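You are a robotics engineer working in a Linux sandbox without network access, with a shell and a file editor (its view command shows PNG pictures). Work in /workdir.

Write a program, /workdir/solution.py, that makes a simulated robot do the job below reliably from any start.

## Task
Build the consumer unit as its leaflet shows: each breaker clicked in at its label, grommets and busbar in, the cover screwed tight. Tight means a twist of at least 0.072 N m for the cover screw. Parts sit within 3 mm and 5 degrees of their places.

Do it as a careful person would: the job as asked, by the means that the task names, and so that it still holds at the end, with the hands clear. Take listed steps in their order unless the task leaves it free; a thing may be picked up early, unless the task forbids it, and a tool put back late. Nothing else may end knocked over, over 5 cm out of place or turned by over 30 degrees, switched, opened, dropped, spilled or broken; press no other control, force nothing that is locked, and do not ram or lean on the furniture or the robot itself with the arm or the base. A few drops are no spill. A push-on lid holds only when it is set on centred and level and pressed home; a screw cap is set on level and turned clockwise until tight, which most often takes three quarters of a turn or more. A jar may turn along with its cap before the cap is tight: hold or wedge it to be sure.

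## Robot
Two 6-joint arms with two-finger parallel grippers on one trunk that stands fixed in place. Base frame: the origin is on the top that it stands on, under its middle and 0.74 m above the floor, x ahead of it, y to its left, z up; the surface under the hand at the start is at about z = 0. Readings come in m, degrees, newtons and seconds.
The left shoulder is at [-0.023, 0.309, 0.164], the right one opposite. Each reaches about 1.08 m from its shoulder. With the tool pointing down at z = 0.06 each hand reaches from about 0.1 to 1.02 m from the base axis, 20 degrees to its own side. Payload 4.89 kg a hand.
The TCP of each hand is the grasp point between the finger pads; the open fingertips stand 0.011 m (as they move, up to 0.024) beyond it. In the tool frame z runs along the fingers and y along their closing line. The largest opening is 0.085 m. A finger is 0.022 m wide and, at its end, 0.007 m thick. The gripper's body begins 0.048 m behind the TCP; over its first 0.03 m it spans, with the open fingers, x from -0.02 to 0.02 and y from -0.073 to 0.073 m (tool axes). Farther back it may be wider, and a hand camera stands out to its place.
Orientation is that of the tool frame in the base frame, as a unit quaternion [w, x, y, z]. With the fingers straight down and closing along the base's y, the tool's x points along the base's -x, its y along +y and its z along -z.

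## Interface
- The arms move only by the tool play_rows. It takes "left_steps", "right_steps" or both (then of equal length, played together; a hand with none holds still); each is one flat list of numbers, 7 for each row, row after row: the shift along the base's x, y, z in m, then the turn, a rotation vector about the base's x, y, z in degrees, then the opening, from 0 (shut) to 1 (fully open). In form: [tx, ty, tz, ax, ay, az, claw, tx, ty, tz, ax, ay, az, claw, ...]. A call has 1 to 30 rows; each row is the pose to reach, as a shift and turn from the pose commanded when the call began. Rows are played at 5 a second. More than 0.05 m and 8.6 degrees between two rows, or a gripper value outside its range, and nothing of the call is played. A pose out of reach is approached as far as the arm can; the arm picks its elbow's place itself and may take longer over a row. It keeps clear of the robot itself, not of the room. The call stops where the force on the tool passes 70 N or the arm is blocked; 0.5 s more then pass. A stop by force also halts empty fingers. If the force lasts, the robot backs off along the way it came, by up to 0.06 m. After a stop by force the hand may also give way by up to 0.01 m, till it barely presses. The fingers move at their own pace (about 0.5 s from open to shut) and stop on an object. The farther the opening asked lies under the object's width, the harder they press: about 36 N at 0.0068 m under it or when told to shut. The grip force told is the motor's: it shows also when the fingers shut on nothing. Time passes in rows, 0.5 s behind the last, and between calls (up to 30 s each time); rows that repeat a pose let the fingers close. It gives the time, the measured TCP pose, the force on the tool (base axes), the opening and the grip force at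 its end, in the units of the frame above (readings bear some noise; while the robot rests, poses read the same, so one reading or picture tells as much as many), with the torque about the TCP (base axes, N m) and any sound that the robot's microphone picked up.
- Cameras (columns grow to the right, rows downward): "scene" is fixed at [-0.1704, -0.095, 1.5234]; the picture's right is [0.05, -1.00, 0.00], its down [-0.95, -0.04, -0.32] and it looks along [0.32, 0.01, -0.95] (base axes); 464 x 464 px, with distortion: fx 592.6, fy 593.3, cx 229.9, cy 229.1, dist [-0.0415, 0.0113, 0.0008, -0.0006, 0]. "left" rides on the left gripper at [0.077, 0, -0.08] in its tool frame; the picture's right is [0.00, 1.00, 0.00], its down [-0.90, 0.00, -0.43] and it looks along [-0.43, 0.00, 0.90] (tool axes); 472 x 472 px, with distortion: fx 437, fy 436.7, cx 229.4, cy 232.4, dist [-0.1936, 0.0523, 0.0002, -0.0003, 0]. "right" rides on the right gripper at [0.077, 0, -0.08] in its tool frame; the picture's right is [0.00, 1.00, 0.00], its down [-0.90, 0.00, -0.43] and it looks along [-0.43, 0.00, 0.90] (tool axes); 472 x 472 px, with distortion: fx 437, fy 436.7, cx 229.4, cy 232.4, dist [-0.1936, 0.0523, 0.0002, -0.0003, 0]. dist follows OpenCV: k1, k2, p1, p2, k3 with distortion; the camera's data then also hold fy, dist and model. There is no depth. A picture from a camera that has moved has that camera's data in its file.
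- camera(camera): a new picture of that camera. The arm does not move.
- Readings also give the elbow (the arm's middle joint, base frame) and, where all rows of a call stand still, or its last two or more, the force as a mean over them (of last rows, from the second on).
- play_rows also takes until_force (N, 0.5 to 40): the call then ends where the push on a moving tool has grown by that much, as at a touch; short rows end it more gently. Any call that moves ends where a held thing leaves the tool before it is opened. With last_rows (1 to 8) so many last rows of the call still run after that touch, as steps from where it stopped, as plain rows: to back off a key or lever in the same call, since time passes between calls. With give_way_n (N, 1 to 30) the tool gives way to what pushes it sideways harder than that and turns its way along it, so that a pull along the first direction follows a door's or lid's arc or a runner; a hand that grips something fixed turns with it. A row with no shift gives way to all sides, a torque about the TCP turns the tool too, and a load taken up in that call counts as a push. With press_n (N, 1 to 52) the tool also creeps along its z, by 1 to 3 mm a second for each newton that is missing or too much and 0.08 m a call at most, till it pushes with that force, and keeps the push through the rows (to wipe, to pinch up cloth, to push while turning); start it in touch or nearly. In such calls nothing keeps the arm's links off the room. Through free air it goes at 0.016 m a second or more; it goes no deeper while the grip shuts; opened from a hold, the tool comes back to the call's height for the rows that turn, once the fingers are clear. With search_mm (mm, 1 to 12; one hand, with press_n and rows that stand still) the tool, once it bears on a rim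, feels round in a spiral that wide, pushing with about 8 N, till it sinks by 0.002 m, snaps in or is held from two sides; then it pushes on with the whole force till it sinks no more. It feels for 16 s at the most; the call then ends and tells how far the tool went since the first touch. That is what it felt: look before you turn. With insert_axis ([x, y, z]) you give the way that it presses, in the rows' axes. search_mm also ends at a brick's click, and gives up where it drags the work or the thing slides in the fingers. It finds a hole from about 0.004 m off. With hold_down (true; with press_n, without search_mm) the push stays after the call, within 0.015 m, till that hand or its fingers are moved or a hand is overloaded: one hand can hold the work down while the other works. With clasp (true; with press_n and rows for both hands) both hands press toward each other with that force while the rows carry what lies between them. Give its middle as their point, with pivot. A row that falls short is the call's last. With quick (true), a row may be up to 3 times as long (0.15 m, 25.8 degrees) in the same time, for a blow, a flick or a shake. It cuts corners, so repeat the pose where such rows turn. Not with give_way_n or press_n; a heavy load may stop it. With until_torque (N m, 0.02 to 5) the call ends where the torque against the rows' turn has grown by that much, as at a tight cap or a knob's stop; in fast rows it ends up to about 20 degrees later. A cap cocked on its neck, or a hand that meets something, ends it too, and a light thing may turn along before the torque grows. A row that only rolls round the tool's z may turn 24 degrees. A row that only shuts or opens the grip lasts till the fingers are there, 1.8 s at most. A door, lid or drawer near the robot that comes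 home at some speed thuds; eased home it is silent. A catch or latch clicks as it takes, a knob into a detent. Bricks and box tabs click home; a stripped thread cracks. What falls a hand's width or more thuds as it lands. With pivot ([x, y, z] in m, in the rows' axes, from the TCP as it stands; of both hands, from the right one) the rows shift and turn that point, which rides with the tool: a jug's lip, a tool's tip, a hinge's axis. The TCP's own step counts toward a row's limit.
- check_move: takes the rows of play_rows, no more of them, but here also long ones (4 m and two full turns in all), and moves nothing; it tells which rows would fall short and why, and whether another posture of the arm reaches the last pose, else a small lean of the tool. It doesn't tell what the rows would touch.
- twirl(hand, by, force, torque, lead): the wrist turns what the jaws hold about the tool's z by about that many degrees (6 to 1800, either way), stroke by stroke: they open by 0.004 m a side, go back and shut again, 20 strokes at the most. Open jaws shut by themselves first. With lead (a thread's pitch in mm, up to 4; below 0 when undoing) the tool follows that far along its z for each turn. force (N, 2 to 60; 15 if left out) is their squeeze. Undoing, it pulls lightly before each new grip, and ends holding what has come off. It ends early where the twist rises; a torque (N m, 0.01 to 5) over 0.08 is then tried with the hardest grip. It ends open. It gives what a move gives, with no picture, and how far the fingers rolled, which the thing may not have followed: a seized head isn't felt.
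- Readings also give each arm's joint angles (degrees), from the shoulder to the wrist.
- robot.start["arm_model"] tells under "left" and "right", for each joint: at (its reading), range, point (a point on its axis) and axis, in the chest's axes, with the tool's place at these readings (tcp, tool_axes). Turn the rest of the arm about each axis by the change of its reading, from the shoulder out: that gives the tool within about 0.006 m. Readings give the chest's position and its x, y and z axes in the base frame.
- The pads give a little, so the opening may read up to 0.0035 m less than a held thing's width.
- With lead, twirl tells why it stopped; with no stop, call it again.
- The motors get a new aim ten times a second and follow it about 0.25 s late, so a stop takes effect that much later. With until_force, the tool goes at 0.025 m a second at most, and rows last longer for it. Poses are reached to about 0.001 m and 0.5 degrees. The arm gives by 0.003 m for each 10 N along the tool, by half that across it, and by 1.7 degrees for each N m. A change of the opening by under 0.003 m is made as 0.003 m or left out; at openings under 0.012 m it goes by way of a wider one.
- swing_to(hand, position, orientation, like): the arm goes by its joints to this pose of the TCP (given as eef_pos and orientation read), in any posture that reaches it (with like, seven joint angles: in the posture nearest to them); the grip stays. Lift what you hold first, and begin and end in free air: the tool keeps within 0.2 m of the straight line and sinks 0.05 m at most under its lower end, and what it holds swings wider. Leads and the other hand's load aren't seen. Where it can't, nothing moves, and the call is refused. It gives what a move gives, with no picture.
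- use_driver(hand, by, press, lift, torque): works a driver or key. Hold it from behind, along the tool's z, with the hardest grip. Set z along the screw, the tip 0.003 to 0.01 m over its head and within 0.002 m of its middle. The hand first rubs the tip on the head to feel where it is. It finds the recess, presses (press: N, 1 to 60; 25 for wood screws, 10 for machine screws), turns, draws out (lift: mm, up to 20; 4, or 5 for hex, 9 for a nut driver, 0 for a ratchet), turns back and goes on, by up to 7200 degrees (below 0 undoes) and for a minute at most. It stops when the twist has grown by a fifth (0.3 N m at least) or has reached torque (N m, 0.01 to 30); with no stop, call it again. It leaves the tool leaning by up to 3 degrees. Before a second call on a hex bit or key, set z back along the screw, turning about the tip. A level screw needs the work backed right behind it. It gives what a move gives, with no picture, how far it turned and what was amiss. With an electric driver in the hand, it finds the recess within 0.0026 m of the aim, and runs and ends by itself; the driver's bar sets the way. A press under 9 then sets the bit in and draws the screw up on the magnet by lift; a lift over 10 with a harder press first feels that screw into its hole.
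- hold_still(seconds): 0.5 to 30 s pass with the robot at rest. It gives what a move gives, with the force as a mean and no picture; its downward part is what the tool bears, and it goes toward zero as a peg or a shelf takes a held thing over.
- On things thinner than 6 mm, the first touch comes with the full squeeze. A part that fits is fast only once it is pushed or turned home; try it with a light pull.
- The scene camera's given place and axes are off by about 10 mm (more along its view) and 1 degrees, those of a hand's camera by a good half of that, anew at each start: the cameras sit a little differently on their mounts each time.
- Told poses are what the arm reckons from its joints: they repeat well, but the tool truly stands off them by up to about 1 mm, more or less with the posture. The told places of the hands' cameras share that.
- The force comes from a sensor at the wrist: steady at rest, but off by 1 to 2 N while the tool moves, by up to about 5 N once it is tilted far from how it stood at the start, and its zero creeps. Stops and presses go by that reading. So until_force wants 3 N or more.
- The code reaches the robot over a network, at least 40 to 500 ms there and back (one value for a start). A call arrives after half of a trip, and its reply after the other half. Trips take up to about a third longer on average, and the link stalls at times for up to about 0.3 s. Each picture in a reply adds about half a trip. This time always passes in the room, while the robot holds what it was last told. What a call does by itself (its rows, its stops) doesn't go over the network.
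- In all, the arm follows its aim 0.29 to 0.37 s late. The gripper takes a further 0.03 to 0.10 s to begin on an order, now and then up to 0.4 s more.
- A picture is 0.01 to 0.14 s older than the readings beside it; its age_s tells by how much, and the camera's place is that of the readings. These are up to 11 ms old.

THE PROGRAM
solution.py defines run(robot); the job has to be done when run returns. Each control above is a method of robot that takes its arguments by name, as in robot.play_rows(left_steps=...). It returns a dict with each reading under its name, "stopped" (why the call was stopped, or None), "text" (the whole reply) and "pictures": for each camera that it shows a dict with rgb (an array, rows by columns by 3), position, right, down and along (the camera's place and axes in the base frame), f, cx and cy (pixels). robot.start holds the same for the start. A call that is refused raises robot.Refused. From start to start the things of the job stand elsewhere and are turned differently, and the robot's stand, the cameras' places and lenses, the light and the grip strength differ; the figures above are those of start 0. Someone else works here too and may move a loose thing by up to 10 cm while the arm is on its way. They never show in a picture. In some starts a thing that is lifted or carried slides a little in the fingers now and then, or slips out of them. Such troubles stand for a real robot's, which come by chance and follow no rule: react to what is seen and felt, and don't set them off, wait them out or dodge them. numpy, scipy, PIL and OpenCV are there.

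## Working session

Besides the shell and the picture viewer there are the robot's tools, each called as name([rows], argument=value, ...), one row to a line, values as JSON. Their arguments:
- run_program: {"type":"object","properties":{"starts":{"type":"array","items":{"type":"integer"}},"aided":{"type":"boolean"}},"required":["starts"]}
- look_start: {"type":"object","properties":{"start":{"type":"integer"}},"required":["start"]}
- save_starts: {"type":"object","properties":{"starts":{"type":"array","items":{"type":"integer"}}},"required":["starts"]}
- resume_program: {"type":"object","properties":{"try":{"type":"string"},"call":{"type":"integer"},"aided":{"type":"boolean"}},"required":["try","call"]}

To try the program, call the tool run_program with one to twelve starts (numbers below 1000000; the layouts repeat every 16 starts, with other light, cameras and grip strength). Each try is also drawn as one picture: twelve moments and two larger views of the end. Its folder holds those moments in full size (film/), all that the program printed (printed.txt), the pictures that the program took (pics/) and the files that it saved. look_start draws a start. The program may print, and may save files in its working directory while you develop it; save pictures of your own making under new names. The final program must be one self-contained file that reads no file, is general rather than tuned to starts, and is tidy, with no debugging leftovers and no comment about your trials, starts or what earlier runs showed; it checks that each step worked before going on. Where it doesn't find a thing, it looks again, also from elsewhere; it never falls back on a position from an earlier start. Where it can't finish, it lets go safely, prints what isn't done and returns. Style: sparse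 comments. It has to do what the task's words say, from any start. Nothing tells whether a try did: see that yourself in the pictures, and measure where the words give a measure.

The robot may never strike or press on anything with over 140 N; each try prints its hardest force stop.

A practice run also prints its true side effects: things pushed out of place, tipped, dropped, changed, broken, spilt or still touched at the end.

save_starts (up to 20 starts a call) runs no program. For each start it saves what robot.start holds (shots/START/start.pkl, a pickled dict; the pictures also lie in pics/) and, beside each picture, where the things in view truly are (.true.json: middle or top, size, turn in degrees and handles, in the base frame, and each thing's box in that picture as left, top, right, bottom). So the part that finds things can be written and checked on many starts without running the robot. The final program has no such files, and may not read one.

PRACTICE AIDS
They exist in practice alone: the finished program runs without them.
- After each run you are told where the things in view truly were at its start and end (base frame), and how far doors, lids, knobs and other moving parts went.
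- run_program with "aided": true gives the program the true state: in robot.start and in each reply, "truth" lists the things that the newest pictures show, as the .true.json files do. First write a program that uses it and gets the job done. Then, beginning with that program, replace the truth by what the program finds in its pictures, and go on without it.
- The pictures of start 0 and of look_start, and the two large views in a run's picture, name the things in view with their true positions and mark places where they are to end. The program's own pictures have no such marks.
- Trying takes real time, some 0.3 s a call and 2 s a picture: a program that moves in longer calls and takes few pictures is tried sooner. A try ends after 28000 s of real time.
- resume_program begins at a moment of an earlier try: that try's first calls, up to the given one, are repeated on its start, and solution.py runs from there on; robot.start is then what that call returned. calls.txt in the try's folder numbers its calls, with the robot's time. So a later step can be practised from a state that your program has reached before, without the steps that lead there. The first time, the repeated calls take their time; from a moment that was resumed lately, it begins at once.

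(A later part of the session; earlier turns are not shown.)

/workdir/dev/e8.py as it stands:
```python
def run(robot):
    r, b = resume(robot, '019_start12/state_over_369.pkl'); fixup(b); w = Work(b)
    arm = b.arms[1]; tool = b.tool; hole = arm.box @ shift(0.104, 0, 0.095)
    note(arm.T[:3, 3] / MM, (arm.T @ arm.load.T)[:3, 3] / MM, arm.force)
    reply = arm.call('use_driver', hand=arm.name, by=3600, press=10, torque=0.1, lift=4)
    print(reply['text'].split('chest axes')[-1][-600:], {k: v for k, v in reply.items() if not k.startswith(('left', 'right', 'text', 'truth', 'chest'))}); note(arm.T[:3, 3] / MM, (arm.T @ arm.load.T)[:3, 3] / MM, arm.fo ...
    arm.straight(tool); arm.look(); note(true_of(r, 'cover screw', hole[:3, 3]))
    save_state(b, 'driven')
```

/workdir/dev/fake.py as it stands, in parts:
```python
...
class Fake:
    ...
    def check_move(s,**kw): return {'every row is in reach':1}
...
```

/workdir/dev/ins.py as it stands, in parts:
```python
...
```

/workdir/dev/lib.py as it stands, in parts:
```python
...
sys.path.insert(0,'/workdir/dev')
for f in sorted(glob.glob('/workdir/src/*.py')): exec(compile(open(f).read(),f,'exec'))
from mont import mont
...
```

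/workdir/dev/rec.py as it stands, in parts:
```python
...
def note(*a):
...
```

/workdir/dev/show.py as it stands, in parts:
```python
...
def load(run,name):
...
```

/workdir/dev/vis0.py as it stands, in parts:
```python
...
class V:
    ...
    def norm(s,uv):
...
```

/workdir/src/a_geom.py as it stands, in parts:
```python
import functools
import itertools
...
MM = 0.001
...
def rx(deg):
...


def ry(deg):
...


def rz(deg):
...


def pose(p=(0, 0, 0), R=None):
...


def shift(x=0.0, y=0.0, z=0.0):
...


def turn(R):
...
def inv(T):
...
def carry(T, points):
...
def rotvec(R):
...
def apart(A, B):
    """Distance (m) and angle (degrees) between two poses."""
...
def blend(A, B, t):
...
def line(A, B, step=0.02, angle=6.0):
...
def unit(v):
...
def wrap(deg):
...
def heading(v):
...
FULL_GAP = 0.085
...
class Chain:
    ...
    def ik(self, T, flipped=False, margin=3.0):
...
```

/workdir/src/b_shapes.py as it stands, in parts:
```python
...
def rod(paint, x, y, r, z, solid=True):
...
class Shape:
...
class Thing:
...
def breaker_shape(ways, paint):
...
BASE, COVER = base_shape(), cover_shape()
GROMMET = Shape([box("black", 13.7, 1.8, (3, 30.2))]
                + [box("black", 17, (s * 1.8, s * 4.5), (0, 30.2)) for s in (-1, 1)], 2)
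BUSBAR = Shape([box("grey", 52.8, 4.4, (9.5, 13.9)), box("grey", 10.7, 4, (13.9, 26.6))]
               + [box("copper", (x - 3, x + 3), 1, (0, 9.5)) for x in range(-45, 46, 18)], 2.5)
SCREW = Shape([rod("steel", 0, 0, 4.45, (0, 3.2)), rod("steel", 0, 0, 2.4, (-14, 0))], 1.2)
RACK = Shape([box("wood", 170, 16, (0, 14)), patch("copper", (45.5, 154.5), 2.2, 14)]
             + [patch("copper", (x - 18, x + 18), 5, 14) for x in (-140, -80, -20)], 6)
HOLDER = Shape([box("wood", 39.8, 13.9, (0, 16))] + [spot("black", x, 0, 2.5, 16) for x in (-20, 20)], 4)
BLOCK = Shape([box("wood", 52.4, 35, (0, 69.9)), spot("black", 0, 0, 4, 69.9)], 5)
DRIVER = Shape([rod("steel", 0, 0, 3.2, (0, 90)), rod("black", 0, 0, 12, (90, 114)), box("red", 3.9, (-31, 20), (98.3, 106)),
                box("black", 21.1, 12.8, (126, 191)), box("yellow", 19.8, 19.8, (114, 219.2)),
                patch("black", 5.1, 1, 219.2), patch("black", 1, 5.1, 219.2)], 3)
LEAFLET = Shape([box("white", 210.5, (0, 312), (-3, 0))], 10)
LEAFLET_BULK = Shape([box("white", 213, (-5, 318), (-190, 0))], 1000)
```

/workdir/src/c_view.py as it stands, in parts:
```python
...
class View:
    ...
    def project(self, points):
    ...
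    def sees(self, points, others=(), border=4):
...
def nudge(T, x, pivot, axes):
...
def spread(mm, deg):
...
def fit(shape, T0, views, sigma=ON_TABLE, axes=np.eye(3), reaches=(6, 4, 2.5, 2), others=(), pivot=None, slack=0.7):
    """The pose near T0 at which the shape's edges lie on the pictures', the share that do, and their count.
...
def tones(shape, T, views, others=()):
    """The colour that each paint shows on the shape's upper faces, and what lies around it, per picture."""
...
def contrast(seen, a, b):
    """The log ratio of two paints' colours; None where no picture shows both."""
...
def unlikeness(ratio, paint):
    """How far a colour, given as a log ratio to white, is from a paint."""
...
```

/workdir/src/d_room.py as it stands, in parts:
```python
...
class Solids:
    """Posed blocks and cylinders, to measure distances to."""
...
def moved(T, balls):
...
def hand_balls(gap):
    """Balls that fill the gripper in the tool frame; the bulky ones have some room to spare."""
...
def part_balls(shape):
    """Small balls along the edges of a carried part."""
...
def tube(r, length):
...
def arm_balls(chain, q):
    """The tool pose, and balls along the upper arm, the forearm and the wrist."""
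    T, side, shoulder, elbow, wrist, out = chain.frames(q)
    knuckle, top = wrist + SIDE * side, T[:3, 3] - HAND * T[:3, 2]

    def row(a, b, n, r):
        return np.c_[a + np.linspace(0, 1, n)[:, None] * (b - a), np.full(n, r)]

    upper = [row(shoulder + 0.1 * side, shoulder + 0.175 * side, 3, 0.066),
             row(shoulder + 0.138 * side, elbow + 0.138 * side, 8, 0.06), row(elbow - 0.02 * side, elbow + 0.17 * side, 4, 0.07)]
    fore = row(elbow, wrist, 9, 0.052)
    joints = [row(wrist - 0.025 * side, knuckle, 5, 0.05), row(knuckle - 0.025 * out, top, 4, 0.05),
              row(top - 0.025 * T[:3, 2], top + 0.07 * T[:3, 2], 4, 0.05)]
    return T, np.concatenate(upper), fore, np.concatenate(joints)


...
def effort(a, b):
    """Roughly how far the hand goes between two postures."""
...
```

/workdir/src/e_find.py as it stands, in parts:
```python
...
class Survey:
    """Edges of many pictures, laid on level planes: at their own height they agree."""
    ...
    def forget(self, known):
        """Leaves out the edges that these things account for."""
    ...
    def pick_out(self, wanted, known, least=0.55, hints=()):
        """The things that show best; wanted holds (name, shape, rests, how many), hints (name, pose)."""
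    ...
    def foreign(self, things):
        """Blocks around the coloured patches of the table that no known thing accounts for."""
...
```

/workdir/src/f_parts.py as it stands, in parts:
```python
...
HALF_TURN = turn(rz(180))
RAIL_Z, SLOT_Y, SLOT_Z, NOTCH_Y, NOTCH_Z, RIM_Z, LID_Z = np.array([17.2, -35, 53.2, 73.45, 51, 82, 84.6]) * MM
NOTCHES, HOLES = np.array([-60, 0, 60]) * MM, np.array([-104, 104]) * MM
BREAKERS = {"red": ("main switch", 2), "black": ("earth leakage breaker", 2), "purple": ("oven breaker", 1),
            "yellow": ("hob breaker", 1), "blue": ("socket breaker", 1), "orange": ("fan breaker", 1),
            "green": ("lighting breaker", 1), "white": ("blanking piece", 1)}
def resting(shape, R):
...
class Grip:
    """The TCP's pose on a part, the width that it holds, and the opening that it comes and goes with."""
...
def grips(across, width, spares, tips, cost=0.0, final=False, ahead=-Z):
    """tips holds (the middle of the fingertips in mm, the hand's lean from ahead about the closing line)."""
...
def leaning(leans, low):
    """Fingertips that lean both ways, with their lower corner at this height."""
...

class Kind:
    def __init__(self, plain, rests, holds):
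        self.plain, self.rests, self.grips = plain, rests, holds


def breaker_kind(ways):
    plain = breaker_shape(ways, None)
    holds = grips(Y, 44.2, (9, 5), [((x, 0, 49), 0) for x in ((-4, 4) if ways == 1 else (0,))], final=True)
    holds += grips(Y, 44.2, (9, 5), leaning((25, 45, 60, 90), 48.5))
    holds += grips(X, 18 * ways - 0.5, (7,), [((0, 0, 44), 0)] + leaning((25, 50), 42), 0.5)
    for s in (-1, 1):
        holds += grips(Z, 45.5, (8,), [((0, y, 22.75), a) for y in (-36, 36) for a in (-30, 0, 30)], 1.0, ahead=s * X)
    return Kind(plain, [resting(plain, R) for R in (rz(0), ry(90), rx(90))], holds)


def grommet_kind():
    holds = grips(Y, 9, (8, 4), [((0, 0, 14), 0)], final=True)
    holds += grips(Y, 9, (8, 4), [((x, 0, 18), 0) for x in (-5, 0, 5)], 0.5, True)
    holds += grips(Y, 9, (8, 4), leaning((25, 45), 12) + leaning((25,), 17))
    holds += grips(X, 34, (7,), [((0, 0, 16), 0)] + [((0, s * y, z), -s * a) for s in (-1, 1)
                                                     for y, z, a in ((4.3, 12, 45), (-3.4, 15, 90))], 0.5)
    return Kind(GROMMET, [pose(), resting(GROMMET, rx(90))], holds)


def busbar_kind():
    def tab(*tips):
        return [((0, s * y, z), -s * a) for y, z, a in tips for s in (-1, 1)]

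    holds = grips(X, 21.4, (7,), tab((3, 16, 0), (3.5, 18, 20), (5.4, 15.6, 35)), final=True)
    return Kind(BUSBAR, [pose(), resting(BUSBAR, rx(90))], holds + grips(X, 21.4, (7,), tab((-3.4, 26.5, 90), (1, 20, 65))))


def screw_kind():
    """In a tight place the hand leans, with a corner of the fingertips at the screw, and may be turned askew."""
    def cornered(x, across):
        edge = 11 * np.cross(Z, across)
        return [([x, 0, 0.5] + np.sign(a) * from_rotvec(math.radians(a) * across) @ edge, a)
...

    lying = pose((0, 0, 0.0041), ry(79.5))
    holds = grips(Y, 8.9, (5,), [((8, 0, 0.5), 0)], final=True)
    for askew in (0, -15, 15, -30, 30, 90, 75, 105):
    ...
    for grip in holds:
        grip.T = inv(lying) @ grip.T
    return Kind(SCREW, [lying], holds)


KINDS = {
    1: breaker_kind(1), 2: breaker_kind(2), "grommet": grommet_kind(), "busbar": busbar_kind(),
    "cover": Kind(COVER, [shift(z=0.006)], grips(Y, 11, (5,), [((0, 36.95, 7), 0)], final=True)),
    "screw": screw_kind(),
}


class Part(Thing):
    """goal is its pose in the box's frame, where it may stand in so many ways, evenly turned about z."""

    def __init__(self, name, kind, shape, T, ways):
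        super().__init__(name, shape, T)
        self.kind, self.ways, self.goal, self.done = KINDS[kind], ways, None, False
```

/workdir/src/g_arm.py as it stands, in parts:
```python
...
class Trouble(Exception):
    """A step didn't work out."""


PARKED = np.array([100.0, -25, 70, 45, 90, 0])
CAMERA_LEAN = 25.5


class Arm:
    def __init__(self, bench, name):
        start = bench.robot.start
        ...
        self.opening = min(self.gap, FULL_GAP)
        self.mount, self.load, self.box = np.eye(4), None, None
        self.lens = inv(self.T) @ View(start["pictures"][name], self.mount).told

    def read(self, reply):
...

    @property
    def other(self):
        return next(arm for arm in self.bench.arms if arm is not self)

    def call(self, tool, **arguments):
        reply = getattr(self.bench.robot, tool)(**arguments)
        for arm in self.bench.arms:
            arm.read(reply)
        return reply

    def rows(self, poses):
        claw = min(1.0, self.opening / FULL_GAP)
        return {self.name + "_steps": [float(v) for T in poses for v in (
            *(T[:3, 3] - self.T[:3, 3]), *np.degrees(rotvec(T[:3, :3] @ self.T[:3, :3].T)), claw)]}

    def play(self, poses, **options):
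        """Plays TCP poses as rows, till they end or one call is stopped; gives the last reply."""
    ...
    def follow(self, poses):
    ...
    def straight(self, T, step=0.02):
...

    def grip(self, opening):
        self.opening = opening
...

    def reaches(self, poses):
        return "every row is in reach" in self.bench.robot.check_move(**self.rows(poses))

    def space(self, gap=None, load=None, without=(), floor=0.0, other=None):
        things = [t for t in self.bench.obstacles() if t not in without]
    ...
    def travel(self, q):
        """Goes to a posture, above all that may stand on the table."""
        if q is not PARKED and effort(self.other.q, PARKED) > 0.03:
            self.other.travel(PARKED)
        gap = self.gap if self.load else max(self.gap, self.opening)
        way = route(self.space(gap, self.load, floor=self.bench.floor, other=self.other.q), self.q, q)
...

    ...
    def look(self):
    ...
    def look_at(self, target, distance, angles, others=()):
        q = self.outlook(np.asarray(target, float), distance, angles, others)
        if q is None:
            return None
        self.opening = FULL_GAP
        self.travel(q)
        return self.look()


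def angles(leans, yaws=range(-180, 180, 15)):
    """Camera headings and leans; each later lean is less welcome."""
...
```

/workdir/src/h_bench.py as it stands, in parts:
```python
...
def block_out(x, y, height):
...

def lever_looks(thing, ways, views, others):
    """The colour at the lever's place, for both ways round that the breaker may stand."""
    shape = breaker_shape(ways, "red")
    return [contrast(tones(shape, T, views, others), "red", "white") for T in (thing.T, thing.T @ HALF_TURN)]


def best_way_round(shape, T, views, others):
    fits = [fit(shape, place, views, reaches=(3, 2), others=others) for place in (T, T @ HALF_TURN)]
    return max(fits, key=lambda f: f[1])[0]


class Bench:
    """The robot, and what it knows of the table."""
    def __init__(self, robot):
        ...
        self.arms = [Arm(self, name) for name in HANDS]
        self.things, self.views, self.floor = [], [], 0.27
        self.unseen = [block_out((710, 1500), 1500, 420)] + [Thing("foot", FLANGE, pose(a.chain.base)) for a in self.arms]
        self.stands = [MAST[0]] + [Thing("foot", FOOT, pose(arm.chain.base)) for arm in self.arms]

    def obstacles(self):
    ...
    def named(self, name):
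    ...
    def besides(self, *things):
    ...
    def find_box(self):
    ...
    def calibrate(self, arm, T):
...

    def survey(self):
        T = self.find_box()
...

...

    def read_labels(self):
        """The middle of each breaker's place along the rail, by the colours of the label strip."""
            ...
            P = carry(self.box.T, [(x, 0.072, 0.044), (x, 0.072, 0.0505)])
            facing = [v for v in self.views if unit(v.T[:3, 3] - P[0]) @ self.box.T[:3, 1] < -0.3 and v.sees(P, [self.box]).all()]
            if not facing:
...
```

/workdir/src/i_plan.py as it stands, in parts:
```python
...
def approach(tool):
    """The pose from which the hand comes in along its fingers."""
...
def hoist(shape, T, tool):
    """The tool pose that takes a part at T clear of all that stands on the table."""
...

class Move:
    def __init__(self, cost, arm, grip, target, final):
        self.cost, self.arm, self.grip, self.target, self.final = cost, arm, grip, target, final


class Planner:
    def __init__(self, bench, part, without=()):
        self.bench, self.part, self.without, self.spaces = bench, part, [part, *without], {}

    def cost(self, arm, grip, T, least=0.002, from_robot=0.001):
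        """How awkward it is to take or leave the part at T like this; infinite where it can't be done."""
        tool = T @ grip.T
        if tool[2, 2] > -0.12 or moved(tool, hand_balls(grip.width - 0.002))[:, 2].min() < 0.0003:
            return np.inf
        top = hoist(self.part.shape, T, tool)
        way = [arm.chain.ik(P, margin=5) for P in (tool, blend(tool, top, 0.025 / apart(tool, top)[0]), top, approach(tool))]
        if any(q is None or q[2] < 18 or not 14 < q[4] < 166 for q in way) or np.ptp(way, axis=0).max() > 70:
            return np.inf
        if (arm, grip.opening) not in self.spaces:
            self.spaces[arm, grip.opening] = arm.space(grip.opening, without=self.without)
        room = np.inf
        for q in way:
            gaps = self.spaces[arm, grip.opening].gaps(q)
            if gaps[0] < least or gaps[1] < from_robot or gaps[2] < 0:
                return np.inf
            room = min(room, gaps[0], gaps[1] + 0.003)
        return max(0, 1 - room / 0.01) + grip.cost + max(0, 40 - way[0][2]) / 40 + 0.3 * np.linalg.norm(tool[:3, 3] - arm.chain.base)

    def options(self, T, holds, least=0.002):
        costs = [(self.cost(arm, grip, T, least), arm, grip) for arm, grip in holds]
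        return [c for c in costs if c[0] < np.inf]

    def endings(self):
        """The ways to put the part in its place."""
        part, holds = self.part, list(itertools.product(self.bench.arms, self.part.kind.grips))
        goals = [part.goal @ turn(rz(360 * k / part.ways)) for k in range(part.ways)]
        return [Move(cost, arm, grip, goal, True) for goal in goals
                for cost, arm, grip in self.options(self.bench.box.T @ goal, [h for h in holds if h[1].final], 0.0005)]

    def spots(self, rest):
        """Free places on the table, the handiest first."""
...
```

```bash
cd /workdir; cp -r src /tmp/src_bak1; cat dev/t_plan.py dev/replay.py; python3 - <<'EOF'
import re
def sub(f,a,b,n=1):
    s=open('/workdir/src/'+f).read(); assert s.count(a)>=1,(f,a); open('/workdir/src/'+f,'w').write(s.replace(a,b) if n==0 else s.replace(a,b,n))
sub('b_shapes.py','SCREW = Shape([rod("steel", 0, 0, 4.45, (0, 3.2)), rod("steel", 0, 0, 2.4, (-14, 0))], 1.2)','SCREW = Shape([rod("steel", 0, 0, 4.4, (0, 3.8)), rod("steel", 0, 0, 2.3, (-14, 0))], 1.2)')
sub('d_room.py','''    upper = [row(shoulder + 0.1 * side, shoulder + 0.175 * side, 3, 0.066),
             row(shoulder + 0.138 * side, elbow + 0.138 * side, 8, 0.06), row(elbow - 0.02 * side, elbow + 0.17 * side, 4, 0.07)]''',
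'''    heel = shoulder - 0.03 * unit(elbow - shoulder)
    upper = [row(shoulder + 0.1 * side, shoulder + 0.175 * side, 3, 0.066), row(heel + 0.138 * side, elbow + 0.138 * side, 9, 0.062),
             row(elbow - 0.02 * side, elbow + 0.17 * side, 4, 0.07)]''')
EOF
cat > src/e_screw.py <<'EOF'


# ---------------------------------------------------------------- seeing screws

def screw_outline(T, eye):
    """Points around a screw's silhouette, and the way out at each."""
    sight = unit(carry(inv(T), eye))
    side = unit(np.cross(Z, sight))
    front = np.cross(side, Z) * np.sign(sight[2])
    marks = [(s * r * side + z * Z, s * side) for r, low, high in ((2.25, -13.6, 0), (4.3, 0, 3.8))
             for z in np.arange(low + 0.5, high) for s in (-1, 1)]
    for r, z, way, hidden in ((1.95, -13.8, -1, 0), (3.8, 3.8, 1, 0), (4.3, 0, -1, 2.75)):
        for t in np.arange(0.4 - r, r, 0.9):
            if abs(t) >= hidden:
                d = math.sqrt(r * r - t * t)
                marks.append((t * side - way * d * front + z * Z, t * abs(sight[2]) * side + way * max(d, 0.2 * r) * Z))
    points, out = np.array(marks).transpose(1, 0, 2)
    return carry(T, points * MM), unit(out) @ T[:3, :3].T


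def match_screw(poses, shifts, views, others=()):
    """Of these poses and shifts, the one with the best outline, glints within and calm without; and its score."""
    scores, middle = np.zeros((len(poses), len(shifts))), carry(poses[0], SCREW.centre)
    for view in views:
        light = np.log(view.rgb.mean(2) + 12)
        busy = cv2.GaussianBlur(np.abs(light - cv2.GaussianBlur(light, (0, 0), 1.5)), (0, 0), 0.8)
        chart = np.dstack([cv2.Sobel(light, -1, 1, 0) / 8, cv2.Sobel(light, -1, 0, 1) / 8, busy / (busy + 0.015)])
        slide = (view.project(middle + shifts) - view.project(middle))[:, None]
        scale = view.f[0] * MM / np.linalg.norm(middle - view.T[:3, 3])
        for row, T in zip(scores, poses):
            points, out = screw_outline(T, view.T[:3, 3])
            shown, uv = view.sees(points, others), view.project(points)
            if shown.sum() >= 12:
                uv, out = uv[shown], unit(view.project(points + 1e-4 * out) - uv)[shown]
                on, within, without = (cv2.remap(chart, np.float32(uv + mm * scale * out + slide), None, cv2.INTER_LINEAR)
                                       for mm in (0, -1.2, 1.8))
                step = np.abs((on[..., :2] * out).sum(-1))
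                row += (step / (step + 0.04) + 0.5 * (within[..., 2] - without[..., 2])).sum(1) / (0.3 * len(shown) + 0.7 * len(uv))
    i, k = np.unravel_index(scores.argmax(), scores.shape)
    return pose(shifts[k]) @ poses[i], scores[i, k] / len(views)


def lattice(reach, step, u=X, v=Y):
    ticks = np.arange(-reach, reach + step / 2, step) * MM
    return np.array([a * u + b * v for a in ticks for b in ticks])


SCREW_LYING = pose((0, 0, 0.0041), ry(79.5))


def lying_screw(near, views, others, reach=7):
    """The pose and the score of a screw that lies within reach (mm) of a point."""
    def turned(point, yaws):
        return [pose(point, rz(yaw)) @ pose(-carry(SCREW_LYING, SCREW.centre)) @ SCREW_LYING for yaw in yaws]

    T, _ = match_screw(turned(near, range(0, 360, 8)), lattice(reach, 0.6), views, others)
    yaws = heading(T[:3, 2]) + np.arange(-9, 10, 1.5)
    return match_screw(turned(carry(T, SCREW.centre), yaws), lattice(1, 0.2), views, others)
EOF
cat > dev/t_s4.py <<'EOF'
from t_s1 import *
for s,p,t,vs,things in D:
    t0=time.time(); p=p*[1,1,0]+[0,0,carry(SCREW_LYING,SCREW.centre)[2]]
    R=[lying_screw(p,w,things) for w in [vs]+[[v] for v in vs]]
    print(s,t is not None,[round(float(sc),2) for T,sc in R],[round(wrap(heading(T[:3,2])-t['yaw'])) for T,sc in R] if t else '',round(time.time()-t0,1))
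EOF
cd dev; python3 t_s4.py | awk '$2=="True" || $3>"[0.4"'
```

```text
from t_det import *
def fresh(s):
    b=load_state(f'/workdir/dev/state_inv_{s}.pkl')
    for t in b.things:
        if isinstance(t, Part) and hasattr(t, 'twins'): t.ways = 1 + t.twins
        if isinstance(t,Part): t.kind=KINDS[t.name] if t.name in KINDS else KINDS[1 if t.shape.bounds[1,0]<.01 else 2]
    b.unseen=b.unseen[:1]+[Thing('foot',FLANGE,pose(a.chain.base)) for a in b.arms]; b.fence()
    return b
def lean(g):
    a=round(math.degrees(math.acos(-g.T[2,2]))); return 'x z'[np.abs(g.T[:3,1]).argmax()].strip()+str(a or '')
def steps(b):
    L=b.labels; out=[]
    for g,x in zip(b.named('grommet'),NOTCHES): g.goal=shift(x,NOTCH_Y,NOTCH_Z); out.append(g)
    for n,x in L.items(): p=b.named(n)[0]; p.goal=shift(x,0,RAIL_Z); out.append(p)
    p=b.named('busbar')[0]; p.goal=shift(.018,SLOT_Y,SLOT_Z); out.append(p)
    p=b.named('cover')[0]; p.goal=shift(z=RIM_Z); out.append(p)
    return out
if __name__=='__main__':
  for s in map(int,sys.argv[1:]):
    b=fresh(s); t=time.time(); o=[]
    for p in steps(b):
        w=p.name[:4]
        for k in range(3):
            m=Planner(b,p).next_move()
            if m is None: w+=':NONE'; break
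            w+=f':{m.arm.name[0]}{lean(m.grip)}'+(f'({m.cost:.1f})' if m.final and m.cost>2.5 else '')
            if m.final: break
            p.T=m.target
        p.T=b.box.T@p.goal; o.append(w)
    print(s,' '.join(o),'%.0f s'%(time.time()-t),flush=True)
from lib import *
import time
exec(open('/workdir/dev/rec.py').read())
def records(d):
    out=[]; f=open(glob.glob(f'/workdir/runs/{d}/rec.pkl')[0],'rb')
    while True:
        try: out.append(pickle.load(f))
        except EOFError: return out
def decode(r):
    r=dict(r)
    if r.get('pictures'): r['pictures']={k:dict(p,rgb=cv2.imdecode(p['rgb'],1)) for k,p in r['pictures'].items()}
    return r
class End(BaseException): pass
class Replay:
    class Refused(Exception): pass
    def __init__(s,d,n0=0): s.rec=records(d); s.start=decode(s.rec[0][2]); s.n=s.n0=n0; s.clock=0; s.truth=None
    def __getattr__(s,name):
        if name.startswith('__'): raise AttributeError(name)
        def call(**kw):
            s.n+=1
            if s.n-s.n0>=len(s.rec): raise End('record ended')
            n,k,r=s.rec[s.n-s.n0]
            if n!=name: raise End(f'call {s.n}: {name} but recorded {n}')
            if 'refused' in r: raise s.Refused(r['refused'])
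            s.truth=r.get('truth') or s.truth
            return decode(r)
        return call
def views_of(d,mounts=None):
    """all hand pictures of a run, with hides"""
    R=Replay(d); b=Bench(R); out=[]
    for k,(n,kw,r) in enumerate(R.rec):
        if n=='camera':
            a=b.arms[HANDS.index(kw['camera'])]; R.n=k-1; v=a.look(); v.arm=a; v.call=k; v.tool=a.T; v.gap=a.gap; out.append(v)
        elif 'left_eef_pos' in r:
            for a in b.arms: a.read(r)
    return b,out
16 True [0.8, 0.77, 0.9] [124, 124, 123] 1.1
16 True [0.78, 0.88, 0.85] [-121, -124, -127] 1.3
16 False [0.72, 0.74, 0.84]  1.1
20 True [0.79, 0.81, 0.77] [178, 178, -178] 1.2
20 True [0.75, 0.79, 0.78] [124, 124, 122] 1.3
22 True [0.81, 0.85, 0.81] [129, 120, 120] 1.2
22 True [0.81, 0.83, 0.87] [-129, -126, -122] 1.1
22 False [0.52, 0.54, 0.64]  1.2
24 True [0.75, 0.8, 0.75] [-180, 178, -180] 1.2
24 True [0.71, 0.74, 0.75] [179, 178, -172] 1.2
24 False [0.42, 0.65, 0.35]  1.2
24 False [0.6, 0.68, 0.71]  1.1
26 True [0.82, 0.77, 0.89] [-124, -125, -125] 1.1
26 True [0.81, 0.81, 0.86] [176, -177, -178] 1.1
29 True [0.75, 0.77, 0.8] [-178, -180, 176] 1.1
29 True [0.8, 0.82, 0.8] [180, 178, -179] 1.2
29 False [0.64, 0.59, 0.76]  1.2
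29 False [0.5, 0.34, 0.66]  1.0
29 False [0.51, 0.56, 0.64]  1.0
```

```bash
cd /workdir; python3 - <<'EOF'
def sub(f,a,b):
    s=open('/workdir/src/'+f).read(); assert s.count(a)==1,(f,a,s.count(a)); open('/workdir/src/'+f,'w').write(s.replace(a,b))
def cut(f,a,new):
    s=open('/workdir/src/'+f).read(); i=s.index(a); open('/workdir/src/'+f,'w').write(s[:i]+new)
f='f_parts.py'
sub(f,'[17.2, -35, 53.2, 73.45, 51, 82, 84.6]','[17.2, -35, 54.5, 73.45, 51.5, 82.7, 86.3]')
sub(f,'''class Kind:
    def __init__(self, plain, rests, holds):
        self.plain, self.rests, self.grips = plain, rests, holds
''','''class Kind:
    """rests are the ways to lie on the table, the usual ones first; after the turn twin, a part looks much the same."""

    def __init__(self, plain, rests, holds=(), usual=1, twin=None):
        self.plain, self.rests, self.grips, self.usual, self.twin = plain, rests, holds, usual, twin
''')
sub(f,'for R in (rz(0), ry(90), rx(90))], holds)','for R in (rz(0), ry(90), rx(90))], holds, ways, HALF_TURN)')
sub(f,'''    holds += grips(Y, 9, (8, 4), leaning((25, 45), 12) + leaning((25,), 17))
''','''    holds += grips(Y, 9, (8, 4), leaning((25, 45), 12) + leaning((25,), 17) + [((0, 0, 12), a) for a in (-135, 135)])
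''')
sub(f,'''    return Kind(GROMMET, [pose(), resting(GROMMET, rx(90))], holds)''',
'''    rests = [resting(GROMMET, R) for R in (rz(0), rx(90), ry(90), rx(180))]
    return Kind(GROMMET, rests, holds, twin=rests[3])''')
sub(f,'''    return Kind(BUSBAR, [pose(), resting(BUSBAR, rx(90))], holds + grips(X, 21.4, (7,), tab((-3.4, 26.5, 90), (1, 20, 65))))''',
'''    holds += grips(X, 21.4, (7,), tab((-3.4, 26.5, 90), (1, 20, 65)))
    return Kind(BUSBAR, [pose(), resting(BUSBAR, rx(90))], holds, 2)''')
sub(f,'''    lying = pose((0, 0, 0.0041), ry(79.5))
    holds = grips(Y, 8.9, (5,), [((8, 0, 0.5), 0)], final=True)''','''    holds = [grip for grip in grips(Y, 8.9, (5,), [((8, 0, 0.5), 0)], final=True) if grip.T[0, 0] > 0]''')
sub(f,'inv(lying) @ grip.T','inv(SCREW_LYING) @ grip.T')
sub(f,'Kind(SCREW, [lying], holds)','Kind(SCREW, [SCREW_LYING], holds)')
cut(f,'KINDS = {','''KINDS = {
    1: breaker_kind(1), 2: breaker_kind(2), "grommet": grommet_kind(), "busbar": busbar_kind(), "screw": screw_kind(),
    "cover": Kind(COVER, [shift(z=0.006)], grips(Y, 11, (5,), [((0, 36.95, 7), 0)], final=True), twin=HALF_TURN),
    "driver": Kind(DRIVER, [shift(z=0.006)], grips(Y, 42, (12,), [((0, 0, 185), 0)], final=True), twin=HALF_TURN),
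    "rack": Kind(RACK, [pose()]), "holder": Kind(HOLDER, [pose()]), "block": Kind(BLOCK, [pose()]),
    "leaflet": Kind(LEAFLET, [pose((0, 0, 0.005), rx(55))]),
}


class Part(Thing):
    """A thing of the job. In its place it may stand in so many ways, evenly turned about z."""

    def __init__(self, name, ways=1, kind=None, shape=None, paint=None):
        self.kind, self.ways, self.paint, self.done = KINDS[kind or name], ways, paint, False
        super().__init__(name, shape or self.kind.plain, None)

    def look_alikes(self, T):
        return [T] if self.kind.twin is None or self.paint == "white" else [T, T @ self.kind.twin]


def inventory():
    parts = [Part(name, 1 + (paint == "white"), width, None if paint == "white" else breaker_shape(width, paint), paint)
             for paint, (name, width) in BREAKERS.items()]
    parts += [Part(name, 2) for name in ("grommet", "grommet", "grommet", "busbar")]
    parts += [Part(name) for name in ("cover", "rack", "holder", "block")]
    return parts + [Part("leaflet", shape=LEAFLET_BULK), Part("driver", 12)]
''')

f='g_arm.py'
sub(f,'''    """A step didn't work out."""
''','''    """A step didn't work out."""


class Astray(Trouble):
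    """A part isn't where it was thought to be."""
''')
sub(f,'''        self.mount, self.load, self.box = np.eye(4), None, None
''','''        self.mount, self.load, self.box, self.way_out, self.heard = np.eye(4), None, None, None, ""
''')
sub(f,'''            arm.read(reply)
        return reply
''','''            arm.read(reply)
        self.heard += str(reply.get("heard", ""))
        if self.load and self.gap < 0.003:
            raise Astray(f"the {self.load.name} slipped from the fingers")
        return reply
''')
sub(f,'''    def grip(self, opening):''','''    def touch(self, T, force=5, step=0.005):
        """Goes straight toward T; tells whether something was met on the way."""
        stopped = self.play(line(self.T, T, step) + [T], until_force=force)["stopped"]
        if not stopped and apart(self.T, T)[0] > 0.004:
            raise Trouble(f"the {self.name} hand fell short")
        return bool(stopped)

    def settle(self, T):
        """Comes down to T till it is met closely: the joints stick, but alike each time."""
        for _ in range(4):
            self.follow([shift(z=z) @ T for z in (0.006, 0.008, 0.004, 0)])
            if np.linalg.norm((self.T - T)[:2, 3]) < 0.00025:
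                break

    def press(self, force, **options):
        """Pushes down with this force, and eases off again."""
        before = self.force[2]
        self.play([self.T] * 8, press_n=force, insert_axis=[0, 0, -1], **options)
        self.play([shift(z=0.00034 * max(0, self.force[2] - before)) @ self.T] * 2)

    def grip(self, opening):''')
sub(f,'''    def reaches(self, poses):
        return "every row is in reach" in self.bench.robot.check_move(**self.rows(poses))

''','')
sub(f,'''        if q is not PARKED and effort(self.other.q, PARKED) > 0.03:
            self.other.travel(PARKED)
''','''        if q is None:
            raise Trouble(f"the place is out of the {self.name} arm's reach")
        if q is not PARKED and not self.other.parked:
            self.other.travel(PARKED)
        self.way_out = None
''')
sub(f,'''    def call(self, tool''','''    @property
    def parked(self):
        return effort(self.q, PARKED) < 0.03

    @property
    def held(self):
        return self.T @ self.load.T

    def call(self, tool''')

f='h_bench.py'
sub(f,'''def lever_looks(thing, ways, views, others):
    """The colour at the lever's place, for both ways round that the breaker may stand."""
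    shape = breaker_shape(ways, "red")
    return [contrast(tones(shape, T, views, others), "red", "white") for T in (thing.T, thing.T @ HALF_TURN)]


def best_way_round(shape, T, views, others):
    fits = [fit(shape, place, views, reaches=(3, 2), others=others) for place in (T, T @ HALF_TURN)]
    return max(fits, key=lambda f: f[1])[0]
''','''def misfits(parts, T, views, others):
    """How unlike each of these parts of one kind the thing at T is; breakers differ by their levers."""
    if parts[0].paint is None:
        return [0] * len(parts)
    shape = breaker_shape(BREAKERS[parts[0].paint][1], "red")
    levers = [contrast(tones(shape, place, views, others), "red", "white") for place in (T, T @ HALF_TURN)]
    return [(max if part.paint == "white" else min)(unlikeness(lever, part.paint) for lever in levers) for part in parts]


def fit_part(part, T, views, others, loyalty=0.0, **options):
    """Like fit, but whichever way round the part shows best; the other way has to win by loyalty."""
    fits = [fit(part.shape, place, views, others=others, **options) for place in part.look_alikes(T)]
    return max(fits, key=lambda f: (f[1] - 0.4) * f[2] + loyalty * (f is fits[0]))
''')
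sub(f,'''        self.things, self.views, self.floor = [], [], 0.27
''','''        self.things, self.lost, self.specks, self.floor = [], inventory(), [], 0.27
''')
s=open('/workdir/src/'+f).read(); i=s.index('    def survey(self):'); j=s.index('    def read_labels')
s=s[:i]+'''    def sights(self, arm, shifted):
        """Points that this hand looks at to scan its side of the table."""
        points = [self.centre + [x, y, 0] for k, y in enumerate(np.linspace(-0.42, 0.42, 7))
                  for x in ((-0.22, 0.05), (0.05, -0.22))[k % 2]]
        own = points[6:] if arm.name == "left" else points[:6][::-1]
        return [p + shifted * np.array([0.05, 0.03, 0]) for p in own]

    def scan(self, arm, k=0):
        leans = ((0, 15, 30), (20, 30, 5), (30, 15, 0))[k]
        return [v for v in (arm.look_at(p, 0.41, angles(leans)) for p in self.sights(arm, (0, 1, -1)[k])) if v]

    def survey(self):
        T, views = self.find_box(), []
        self.centre = T[:3, 3] * [1, 1, 0]
        self.area = np.array([(-0.06, self.centre[1] - 0.58), (0.67, self.centre[1] + 0.62)])
        for arm in self.arms:
            views += self.calibrate(arm, T) + self.scan(arm)
            T = arm.box
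        self.box = Thing("box", BASE, blend(self.arms[0].box, self.arms[1].box, 0.5))
        self.things = [self.box]
        for k in range(3):
            views += [view for arm in self.arms[::-1] if k for view in self.scan(arm, k)]
            survey = Survey(views, *self.area)
            self.take_stock(survey, thorough=k > 0, first=k == 0)
            if not self.lost:
                break
        self.insist()
        self.specks, self.labels = self.likely_screws(survey, 4), self.read_labels(views)
        self.fence()

    def insist(self):
        self.lost = [part for part in self.lost if part.kind.grips]
        if self.lost:
            raise Trouble("can't find the " + " and the ".join(part.name for part in self.lost))

    def fence(self):
        """From here on the hands may go low, except beyond what has been looked at."""
        for (_, y), s in zip(self.area, (-1, 1)):
            self.unseen += [block_out((160, 1500), (y / MM, s * 2000), 70),
                            block_out((440, 1500), (y / MM - s * 40, s * 2000), 275),
                            block_out(1500, (s * max(abs(y) / MM + 150, 720), s * 2000), 200)]
        self.floor = 0.1

    def place(self, part, T):
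        part.T = T
        self.lost.remove(part)
        self.things.append(part)

    def take_stock(self, survey, thorough=True, first=False):
        """Places the lost things that the survey shows, the large ones first."""
        def add(*names, **options):
            lost = {KINDS[name]: [part for part in self.lost if part.kind is KINDS[name]] for name in names}
            wanted = [(kind, kind.plain, kind.rests if thorough else kind.rests[:kind.usual], len(parts))
                      for kind, parts in lost.items() if parts]
            found = survey.pick_out(wanted, self.things + self.stands, **options)
            for kind, parts in lost.items():
                seen = [t for t in found if t.name is kind]
                others = [self.things + [t for t in found if t is not thing] for thing in seen]
                costs = [misfits(parts, thing.T, survey.views, rest) for thing, rest in zip(seen, others)]
                for i, k in zip(*linear_sum_assignment(np.reshape(costs, (len(seen), len(parts))))):
                    T = seen[i].T
                    self.place(parts[k], T if kind.twin is None else fit_part(parts[k], T, survey.views, others[i], reaches=(3, 2))[0])

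        survey.forget([] if first else self.things)
        for name in ("cover", "rack", "holder"):
            add(name, least=0.65)
        survey.forget(self.things)
        add("leaflet")
        add("block")
        for block, driver in itertools.product(self.named("block"), [p for p in self.lost if p.name == "driver"]):
            T, score, _ = fit_part(driver, block.T @ driver.kind.rests[0], survey.views, self.things, reaches=(3, 2))
            note("driver", score)
            if score > 0.4:
                self.place(driver, T)
        survey.forget(self.named("leaflet") + self.named("driver") if first else self.things)
        add(1, 2, least=0.58)
        if first:
            self.things += survey.foreign(self.things + self.stands)
        survey.forget(self.things)
        add("grommet", "busbar", hints=self.slots(), least=0.53)

    def slots(self):
        """Where grommets and busbar may stand in their rack."""
        places = [("grommet", shift(x, 0, 0.008)) for x in (-0.14, -0.08, -0.02)] + [("busbar", shift(0.1, 0, 0.0075))]
        return [(KINDS[name], T @ place) for rack in self.named("rack") for T in (rack.T, rack.T @ HALF_TURN) for name, place in places]

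    def likely_screws(self, survey, most):
        survey.forget(self.things + self.stands)
        specks = [p for _, p in survey.specks(most + 8)]
        return [p for p in specks if ((p[:2] > self.area[0] + 0.06) & (p[:2] < self.area[1] - 0.06)).all()][:most]

    def look_round(self, point, distance, count, others=()):
        """Pictures of a point from several sides."""
        views = []
        for arm in sorted(self.arms, key=lambda a: abs(np.linalg.norm(point - a.chain.base) - 0.45) + 0.15 * a.parked):
            yaws = range(-180, 180, 15)
            while len(views) < count and (view := arm.look_at(point, distance, angles((20, 35, 5), yaws), others)):
                views.append(view)
                yaws = [yaw for yaw in yaws if abs(wrap(yaw + 180 - heading(arm.T[:3, 0]))) > 55]
        return views

    def surveys(self, part):
        """Ever wider looks at the table, from where the part was last."""
        if part.T is not None:
            middle, views = part.middle * [1, 1, 0], []
            for distance in (0.32, 0.46):
                views += self.look_round(middle, distance, 3)
                yield Survey(views, middle[:2] - distance / 2, middle[:2] + distance / 2)
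        views = []
        for k in (1, 2):
            views += [view for arm in sorted(self.arms, key=lambda a: a.parked) for view in self.scan(arm, k)]
            yield Survey(views, *self.area)

    def search(self, part):
        """Finds a part that has gone astray, and any other that is seen to have moved."""
        self.things, self.lost = self.besides(part), [part]
        if part.shape is SCREW and part.T is None and self.find_screw(part):
            return
        for survey in self.surveys(part):
            for thing in [t for t in self.things if isinstance(t, Part) and not t.done and t.shape not in (SCREW, LEAFLET_BULK)]:
                _, score, count = fit(thing.shape, thing.T, survey.views, reaches=(4, 3, 2), others=self.besides(thing))
                if count > 60 and score < 0.35:
                    note("gone", thing.name, score, count)
                    self.things.remove(thing)
                    self.lost.append(thing)
            if any(thing.shape is not SCREW for thing in self.lost):
                self.take_stock(survey)
            if part.shape is SCREW and part in self.lost:
                self.specks = self.likely_screws(survey, 3) + self.specks
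                self.find_screw(part, 3)
            note("search", len(survey.views), [t.name for t in self.lost], part.middle if part.T is not None else "", part.T[2, :3] if part.T is not None else "")
            if not any(thing.kind.grips for thing in self.lost):
                break
        self.insist()

    def find_screw(self, screw, most=None):
        """Has a close look at one speck after the other."""
        for speck in self.specks[:most]:
            self.specks.pop(0)
            views = self.look_round(speck, 0.22, 2, self.things)
            T, score = lying_screw(speck, views, self.things) if views else (None, 0)
            note("speck", speck, score)
            if score > 0.66:
                self.place(screw, T)
                return True
        return False

'''+s[j:]
s=s.replace('def read_labels(self):','def read_labels(self, views):').replace('[v for v in self.views if unit','[v for v in views if unit')
open('/workdir/src/'+f,'w').write(s)
sub('e_screw.py','''        return [pose(point, rz(yaw)) @ pose(-carry(SCREW_LYING, SCREW.centre)) @ SCREW_LYING for yaw in yaws]''',
'''        rest = pose(-carry(SCREW_LYING, SCREW.centre) * [1, 1, 0]) @ SCREW_LYING
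        return [pose(point * [1, 1, 0], rz(yaw)) @ rest for yaw in yaws]''')

f='i_plan.py'
cut(f,'class Move:','''class Move:
    """Taking a part with this arm and grip to a target: a pose on the table, or at last one in the box's frame."""

    def __init__(self, cost, arm, grip, target, final):
        self.cost, self.arm, self.grip, self.target, self.final = cost, arm, grip, target, final


ROOMY, USUAL, TIGHT, SQUEEZE = (0.008, 0.008), (0.002, 0.001), (0.0005, 0.001), (0.0003, -0.008)
STEEP = 0.45


def downward(grip, T):
    return -(T @ grip.T)[2, 2]


class Planner:
    def __init__(self, bench, part, without=()):
        self.bench, self.part, self.without, self.spaces = bench, part, [part, *without], {}
        self.holds = list(itertools.product(bench.arms, part.kind.grips))

    def cost(self, arm, grip, T, margins=USUAL):
        """How awkward it is to take or leave the part at T like this; infinite where it can't be done."""
        tool = T @ grip.T
        if tool[2, 2] > -0.05 or moved(tool, hand_balls(grip.width - 0.002))[:, 2].min() < 0.0003:
            return np.inf
        top = hoist(self.part.shape, T, tool)
        way = [arm.chain.ik(P, margin=5) for P in (tool, blend(tool, top, 0.025 / apart(tool, top)[0]), top, approach(tool))]
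        if any(q is None or q[2] < 18 or not 14 < q[4] < 166 for q in way) or np.ptp(way, axis=0).max() > 70:
            return np.inf
        if (arm, grip.opening) not in self.spaces:
            self.spaces[arm, grip.opening] = arm.space(grip.opening, without=self.without)
        room = np.inf
        for q in way:
            gaps = self.spaces[arm, grip.opening].gaps(q)
            if (gaps < [*margins, 0]).any():
                return np.inf
            room = min(room, gaps[0], gaps[1] + 0.003)
        stretch = max(0, 40 - way[0][2]) / 40 + 0.3 * np.linalg.norm(tool[:3, 3] - arm.chain.base)
        return max(0, 1 - room / 0.01) + grip.cost + stretch

    def options(self, T, holds, margins):
        costs = [(self.cost(arm, grip, T, margins), arm, grip) for arm, grip in holds]
        return sorted((c for c in costs if c[0] < np.inf), key=lambda c: c[0])

    def endings(self, places, holds=None):
        """The ways to put the part in one of these places."""
        holds = holds or [hold for hold in self.holds if hold[1].final]
        goals = [place @ turn(rz(360 * k / self.part.ways)) for place in places for k in range(self.part.ways)]
        return [Move(cost, arm, grip, goal, True) for goal in goals
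                for cost, arm, grip in self.options(self.bench.box.T @ goal, holds, TIGHT)]

    def rests(self):
        """The part's ways to lie, beginning with the present one."""
        rests = self.part.kind.rests
        rests = rests + [rest @ HALF_TURN for rest in rests if abs(rest[2, 2]) < 0.1]
        present = max(rests, key=lambda rest: rest[2, :3] @ self.part.T[2, :3])
        return [present] + [rest for rest in rests if rest is not present]

    def spots(self, rest):
        """Free places on the table, the handiest first."""
        bench, shape = self.bench, self.part.shape
        (_, low), (_, high) = bench.area
        points = np.array(list(itertools.product(np.arange(0.12, 0.56, 0.02), np.arange(low + 0.12, high - 0.12, 0.02), [0.004])))
        specks = [Thing("speck", SCREW, pose(p)) for p in bench.specks]
        solids = Solids([t for t in bench.obstacles() + bench.stands + specks if t is not self.part])
        free = solids.gaps(np.c_[points, np.zeros(len(points))])
        way = np.linalg.norm(points - self.part.middle, axis=1) + np.linalg.norm(points - bench.box.middle, axis=1)
        rest, tried = pose(-carry(rest, shape.centre) * [1, 1, 0]) @ rest, []
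        for k in np.argsort(0.15 * way - np.minimum(free, 0.09)):
            if free[k] > 0.02 and all(np.linalg.norm(points[k] - p) > 0.035 for p in tried):
                tried.append(points[k])
                places = [pose(points[k] * [1, 1, 0], rz(yaw)) @ rest for yaw in range(0, 360, 30)]
                yield [T for T in places if solids.gaps(moved(T, part_balls(shape))).min() > 0.012]

    def to_table(self, rest, starts, onward=None):
        """A move to a free place, from which one of the onward holds can take the part again."""
        starts = [start for start in starts if downward(start[2], rest) > STEEP][:10]
        holds = [hold for hold in onward or () if downward(hold[1], rest) > STEEP]
        for places in itertools.islice(self.spots(rest), 30 if starts and (holds or onward is None) else 0):
            moves = [Move(first + cost - downward(grip, T), arm, grip, T, False) for T in places
                     if onward is None or any(self.cost(*hold, T, ROOMY) < np.inf for hold in holds)
                     for first, arm, grip in starts for cost in [self.cost(arm, grip, T, (0.005, 0.004))] if cost < np.inf]
            if moves:
                return min(moves, key=lambda m: m.cost)
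        return None

    def starts(self, margins, failed=()):
        options = self.options(self.part.T, self.holds, margins)
        return [option for option in options if option[1:] not in failed] or options

    def next_move(self, places, margins, failed=()):
        """Straight to one of the places if one grip will do, else to the table, nearer to such a grip."""
        starts, endings = self.starts(margins, failed), self.endings(places)
        direct = [Move(cost + end.cost, arm, grip, end.target, True)
                  for cost, arm, grip in starts for end in endings if end.arm is arm and end.grip is grip]
        if direct or self.part.name == "driver":
            return min(direct, key=lambda m: m.cost, default=None)
        onward, rests = list(dict.fromkeys((end.arm, end.grip) for end in endings)), self.rests()
        for _ in range(3):
            for rest in rests:
                if move := self.to_table(rest, starts, onward):
                    return move
            useful = [rest for rest in rests if any(downward(grip, rest) > STEEP for _, grip in onward)]
            onward = [hold for hold in self.holds if any(downward(hold[1], rest) > STEEP for rest in useful)]
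        return None
''')
EOF
cat > src/j_work.py <<'EOF'


# ---------------------------------------------------------------- taking and placing

NEARBY = spread((6, 6, 0.4), (0.4, 0.4, 5))
FIRM, SLIPPED = spread((0.6, 1.5, 0.3), (0.4, 1.5, 0.6)), spread((4, 1.5, 4), (0.5, 8, 0.6))
FIXED = spread((1.5, 1.5, 0.7), (0.15, 0.15, 0.3))
WIDE = (14, 8, 4, 3, 2, 2)
TRIES = 10
SCREW_LENGTH, STANDING = 0.014, 0.005


class Fitting:
    """How a part goes in: the points that it passes and the height at which it is caught, from its place; the push."""

    def __init__(self, way, caught, force, clicks=False):
        self.way, self.caught, self.force, self.clicks = np.array(way) * MM, caught * MM, force, clicks


class Work:
    def __init__(self, bench):
        self.bench = bench

    def locate(self, part, arm):
        """Fits the part to a new picture; tells whether it was about where it was thought to be."""
        views, others = [arm.look()], self.bench.besides(part)
        if part.shape is SCREW:
            T, score = lying_screw(part.middle, views, others, 5)
            seen = score > 0.6
        else:
            T, score, count = fit_part(part, part.T, views, others, 4, sigma=NEARBY, reaches=WIDE, slack=0)
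            seen = score > 0.5 and count > 20
        note("locate", part.name, score, (T - part.T)[:3, 3] / MM, apart(T, part.T)[1])
        if not seen:
            raise Astray(f"the {part.name} has moved")
        (far, angle), part.T = apart(T, part.T), T
        return far < 0.01 and angle < 15

    def take(self, part, move):
        arm, grip, screw = move.arm, move.grip, part.shape is SCREW
        arm.opening = grip.opening
        arm.travel(arm.chain.ik(approach(part.T @ grip.T)))
        arm.way_out = arm.T
        for back in (0.016, 0.002) if screw else (0, 0):
            if not self.locate(part, arm):
                return False
            tool = part.T @ grip.T
            if back == 0 and (np.array(apart(arm.T, tool)) < [0.002, 2]).all():
                break
            if apart(arm.T, tool)[0] > 0.07:
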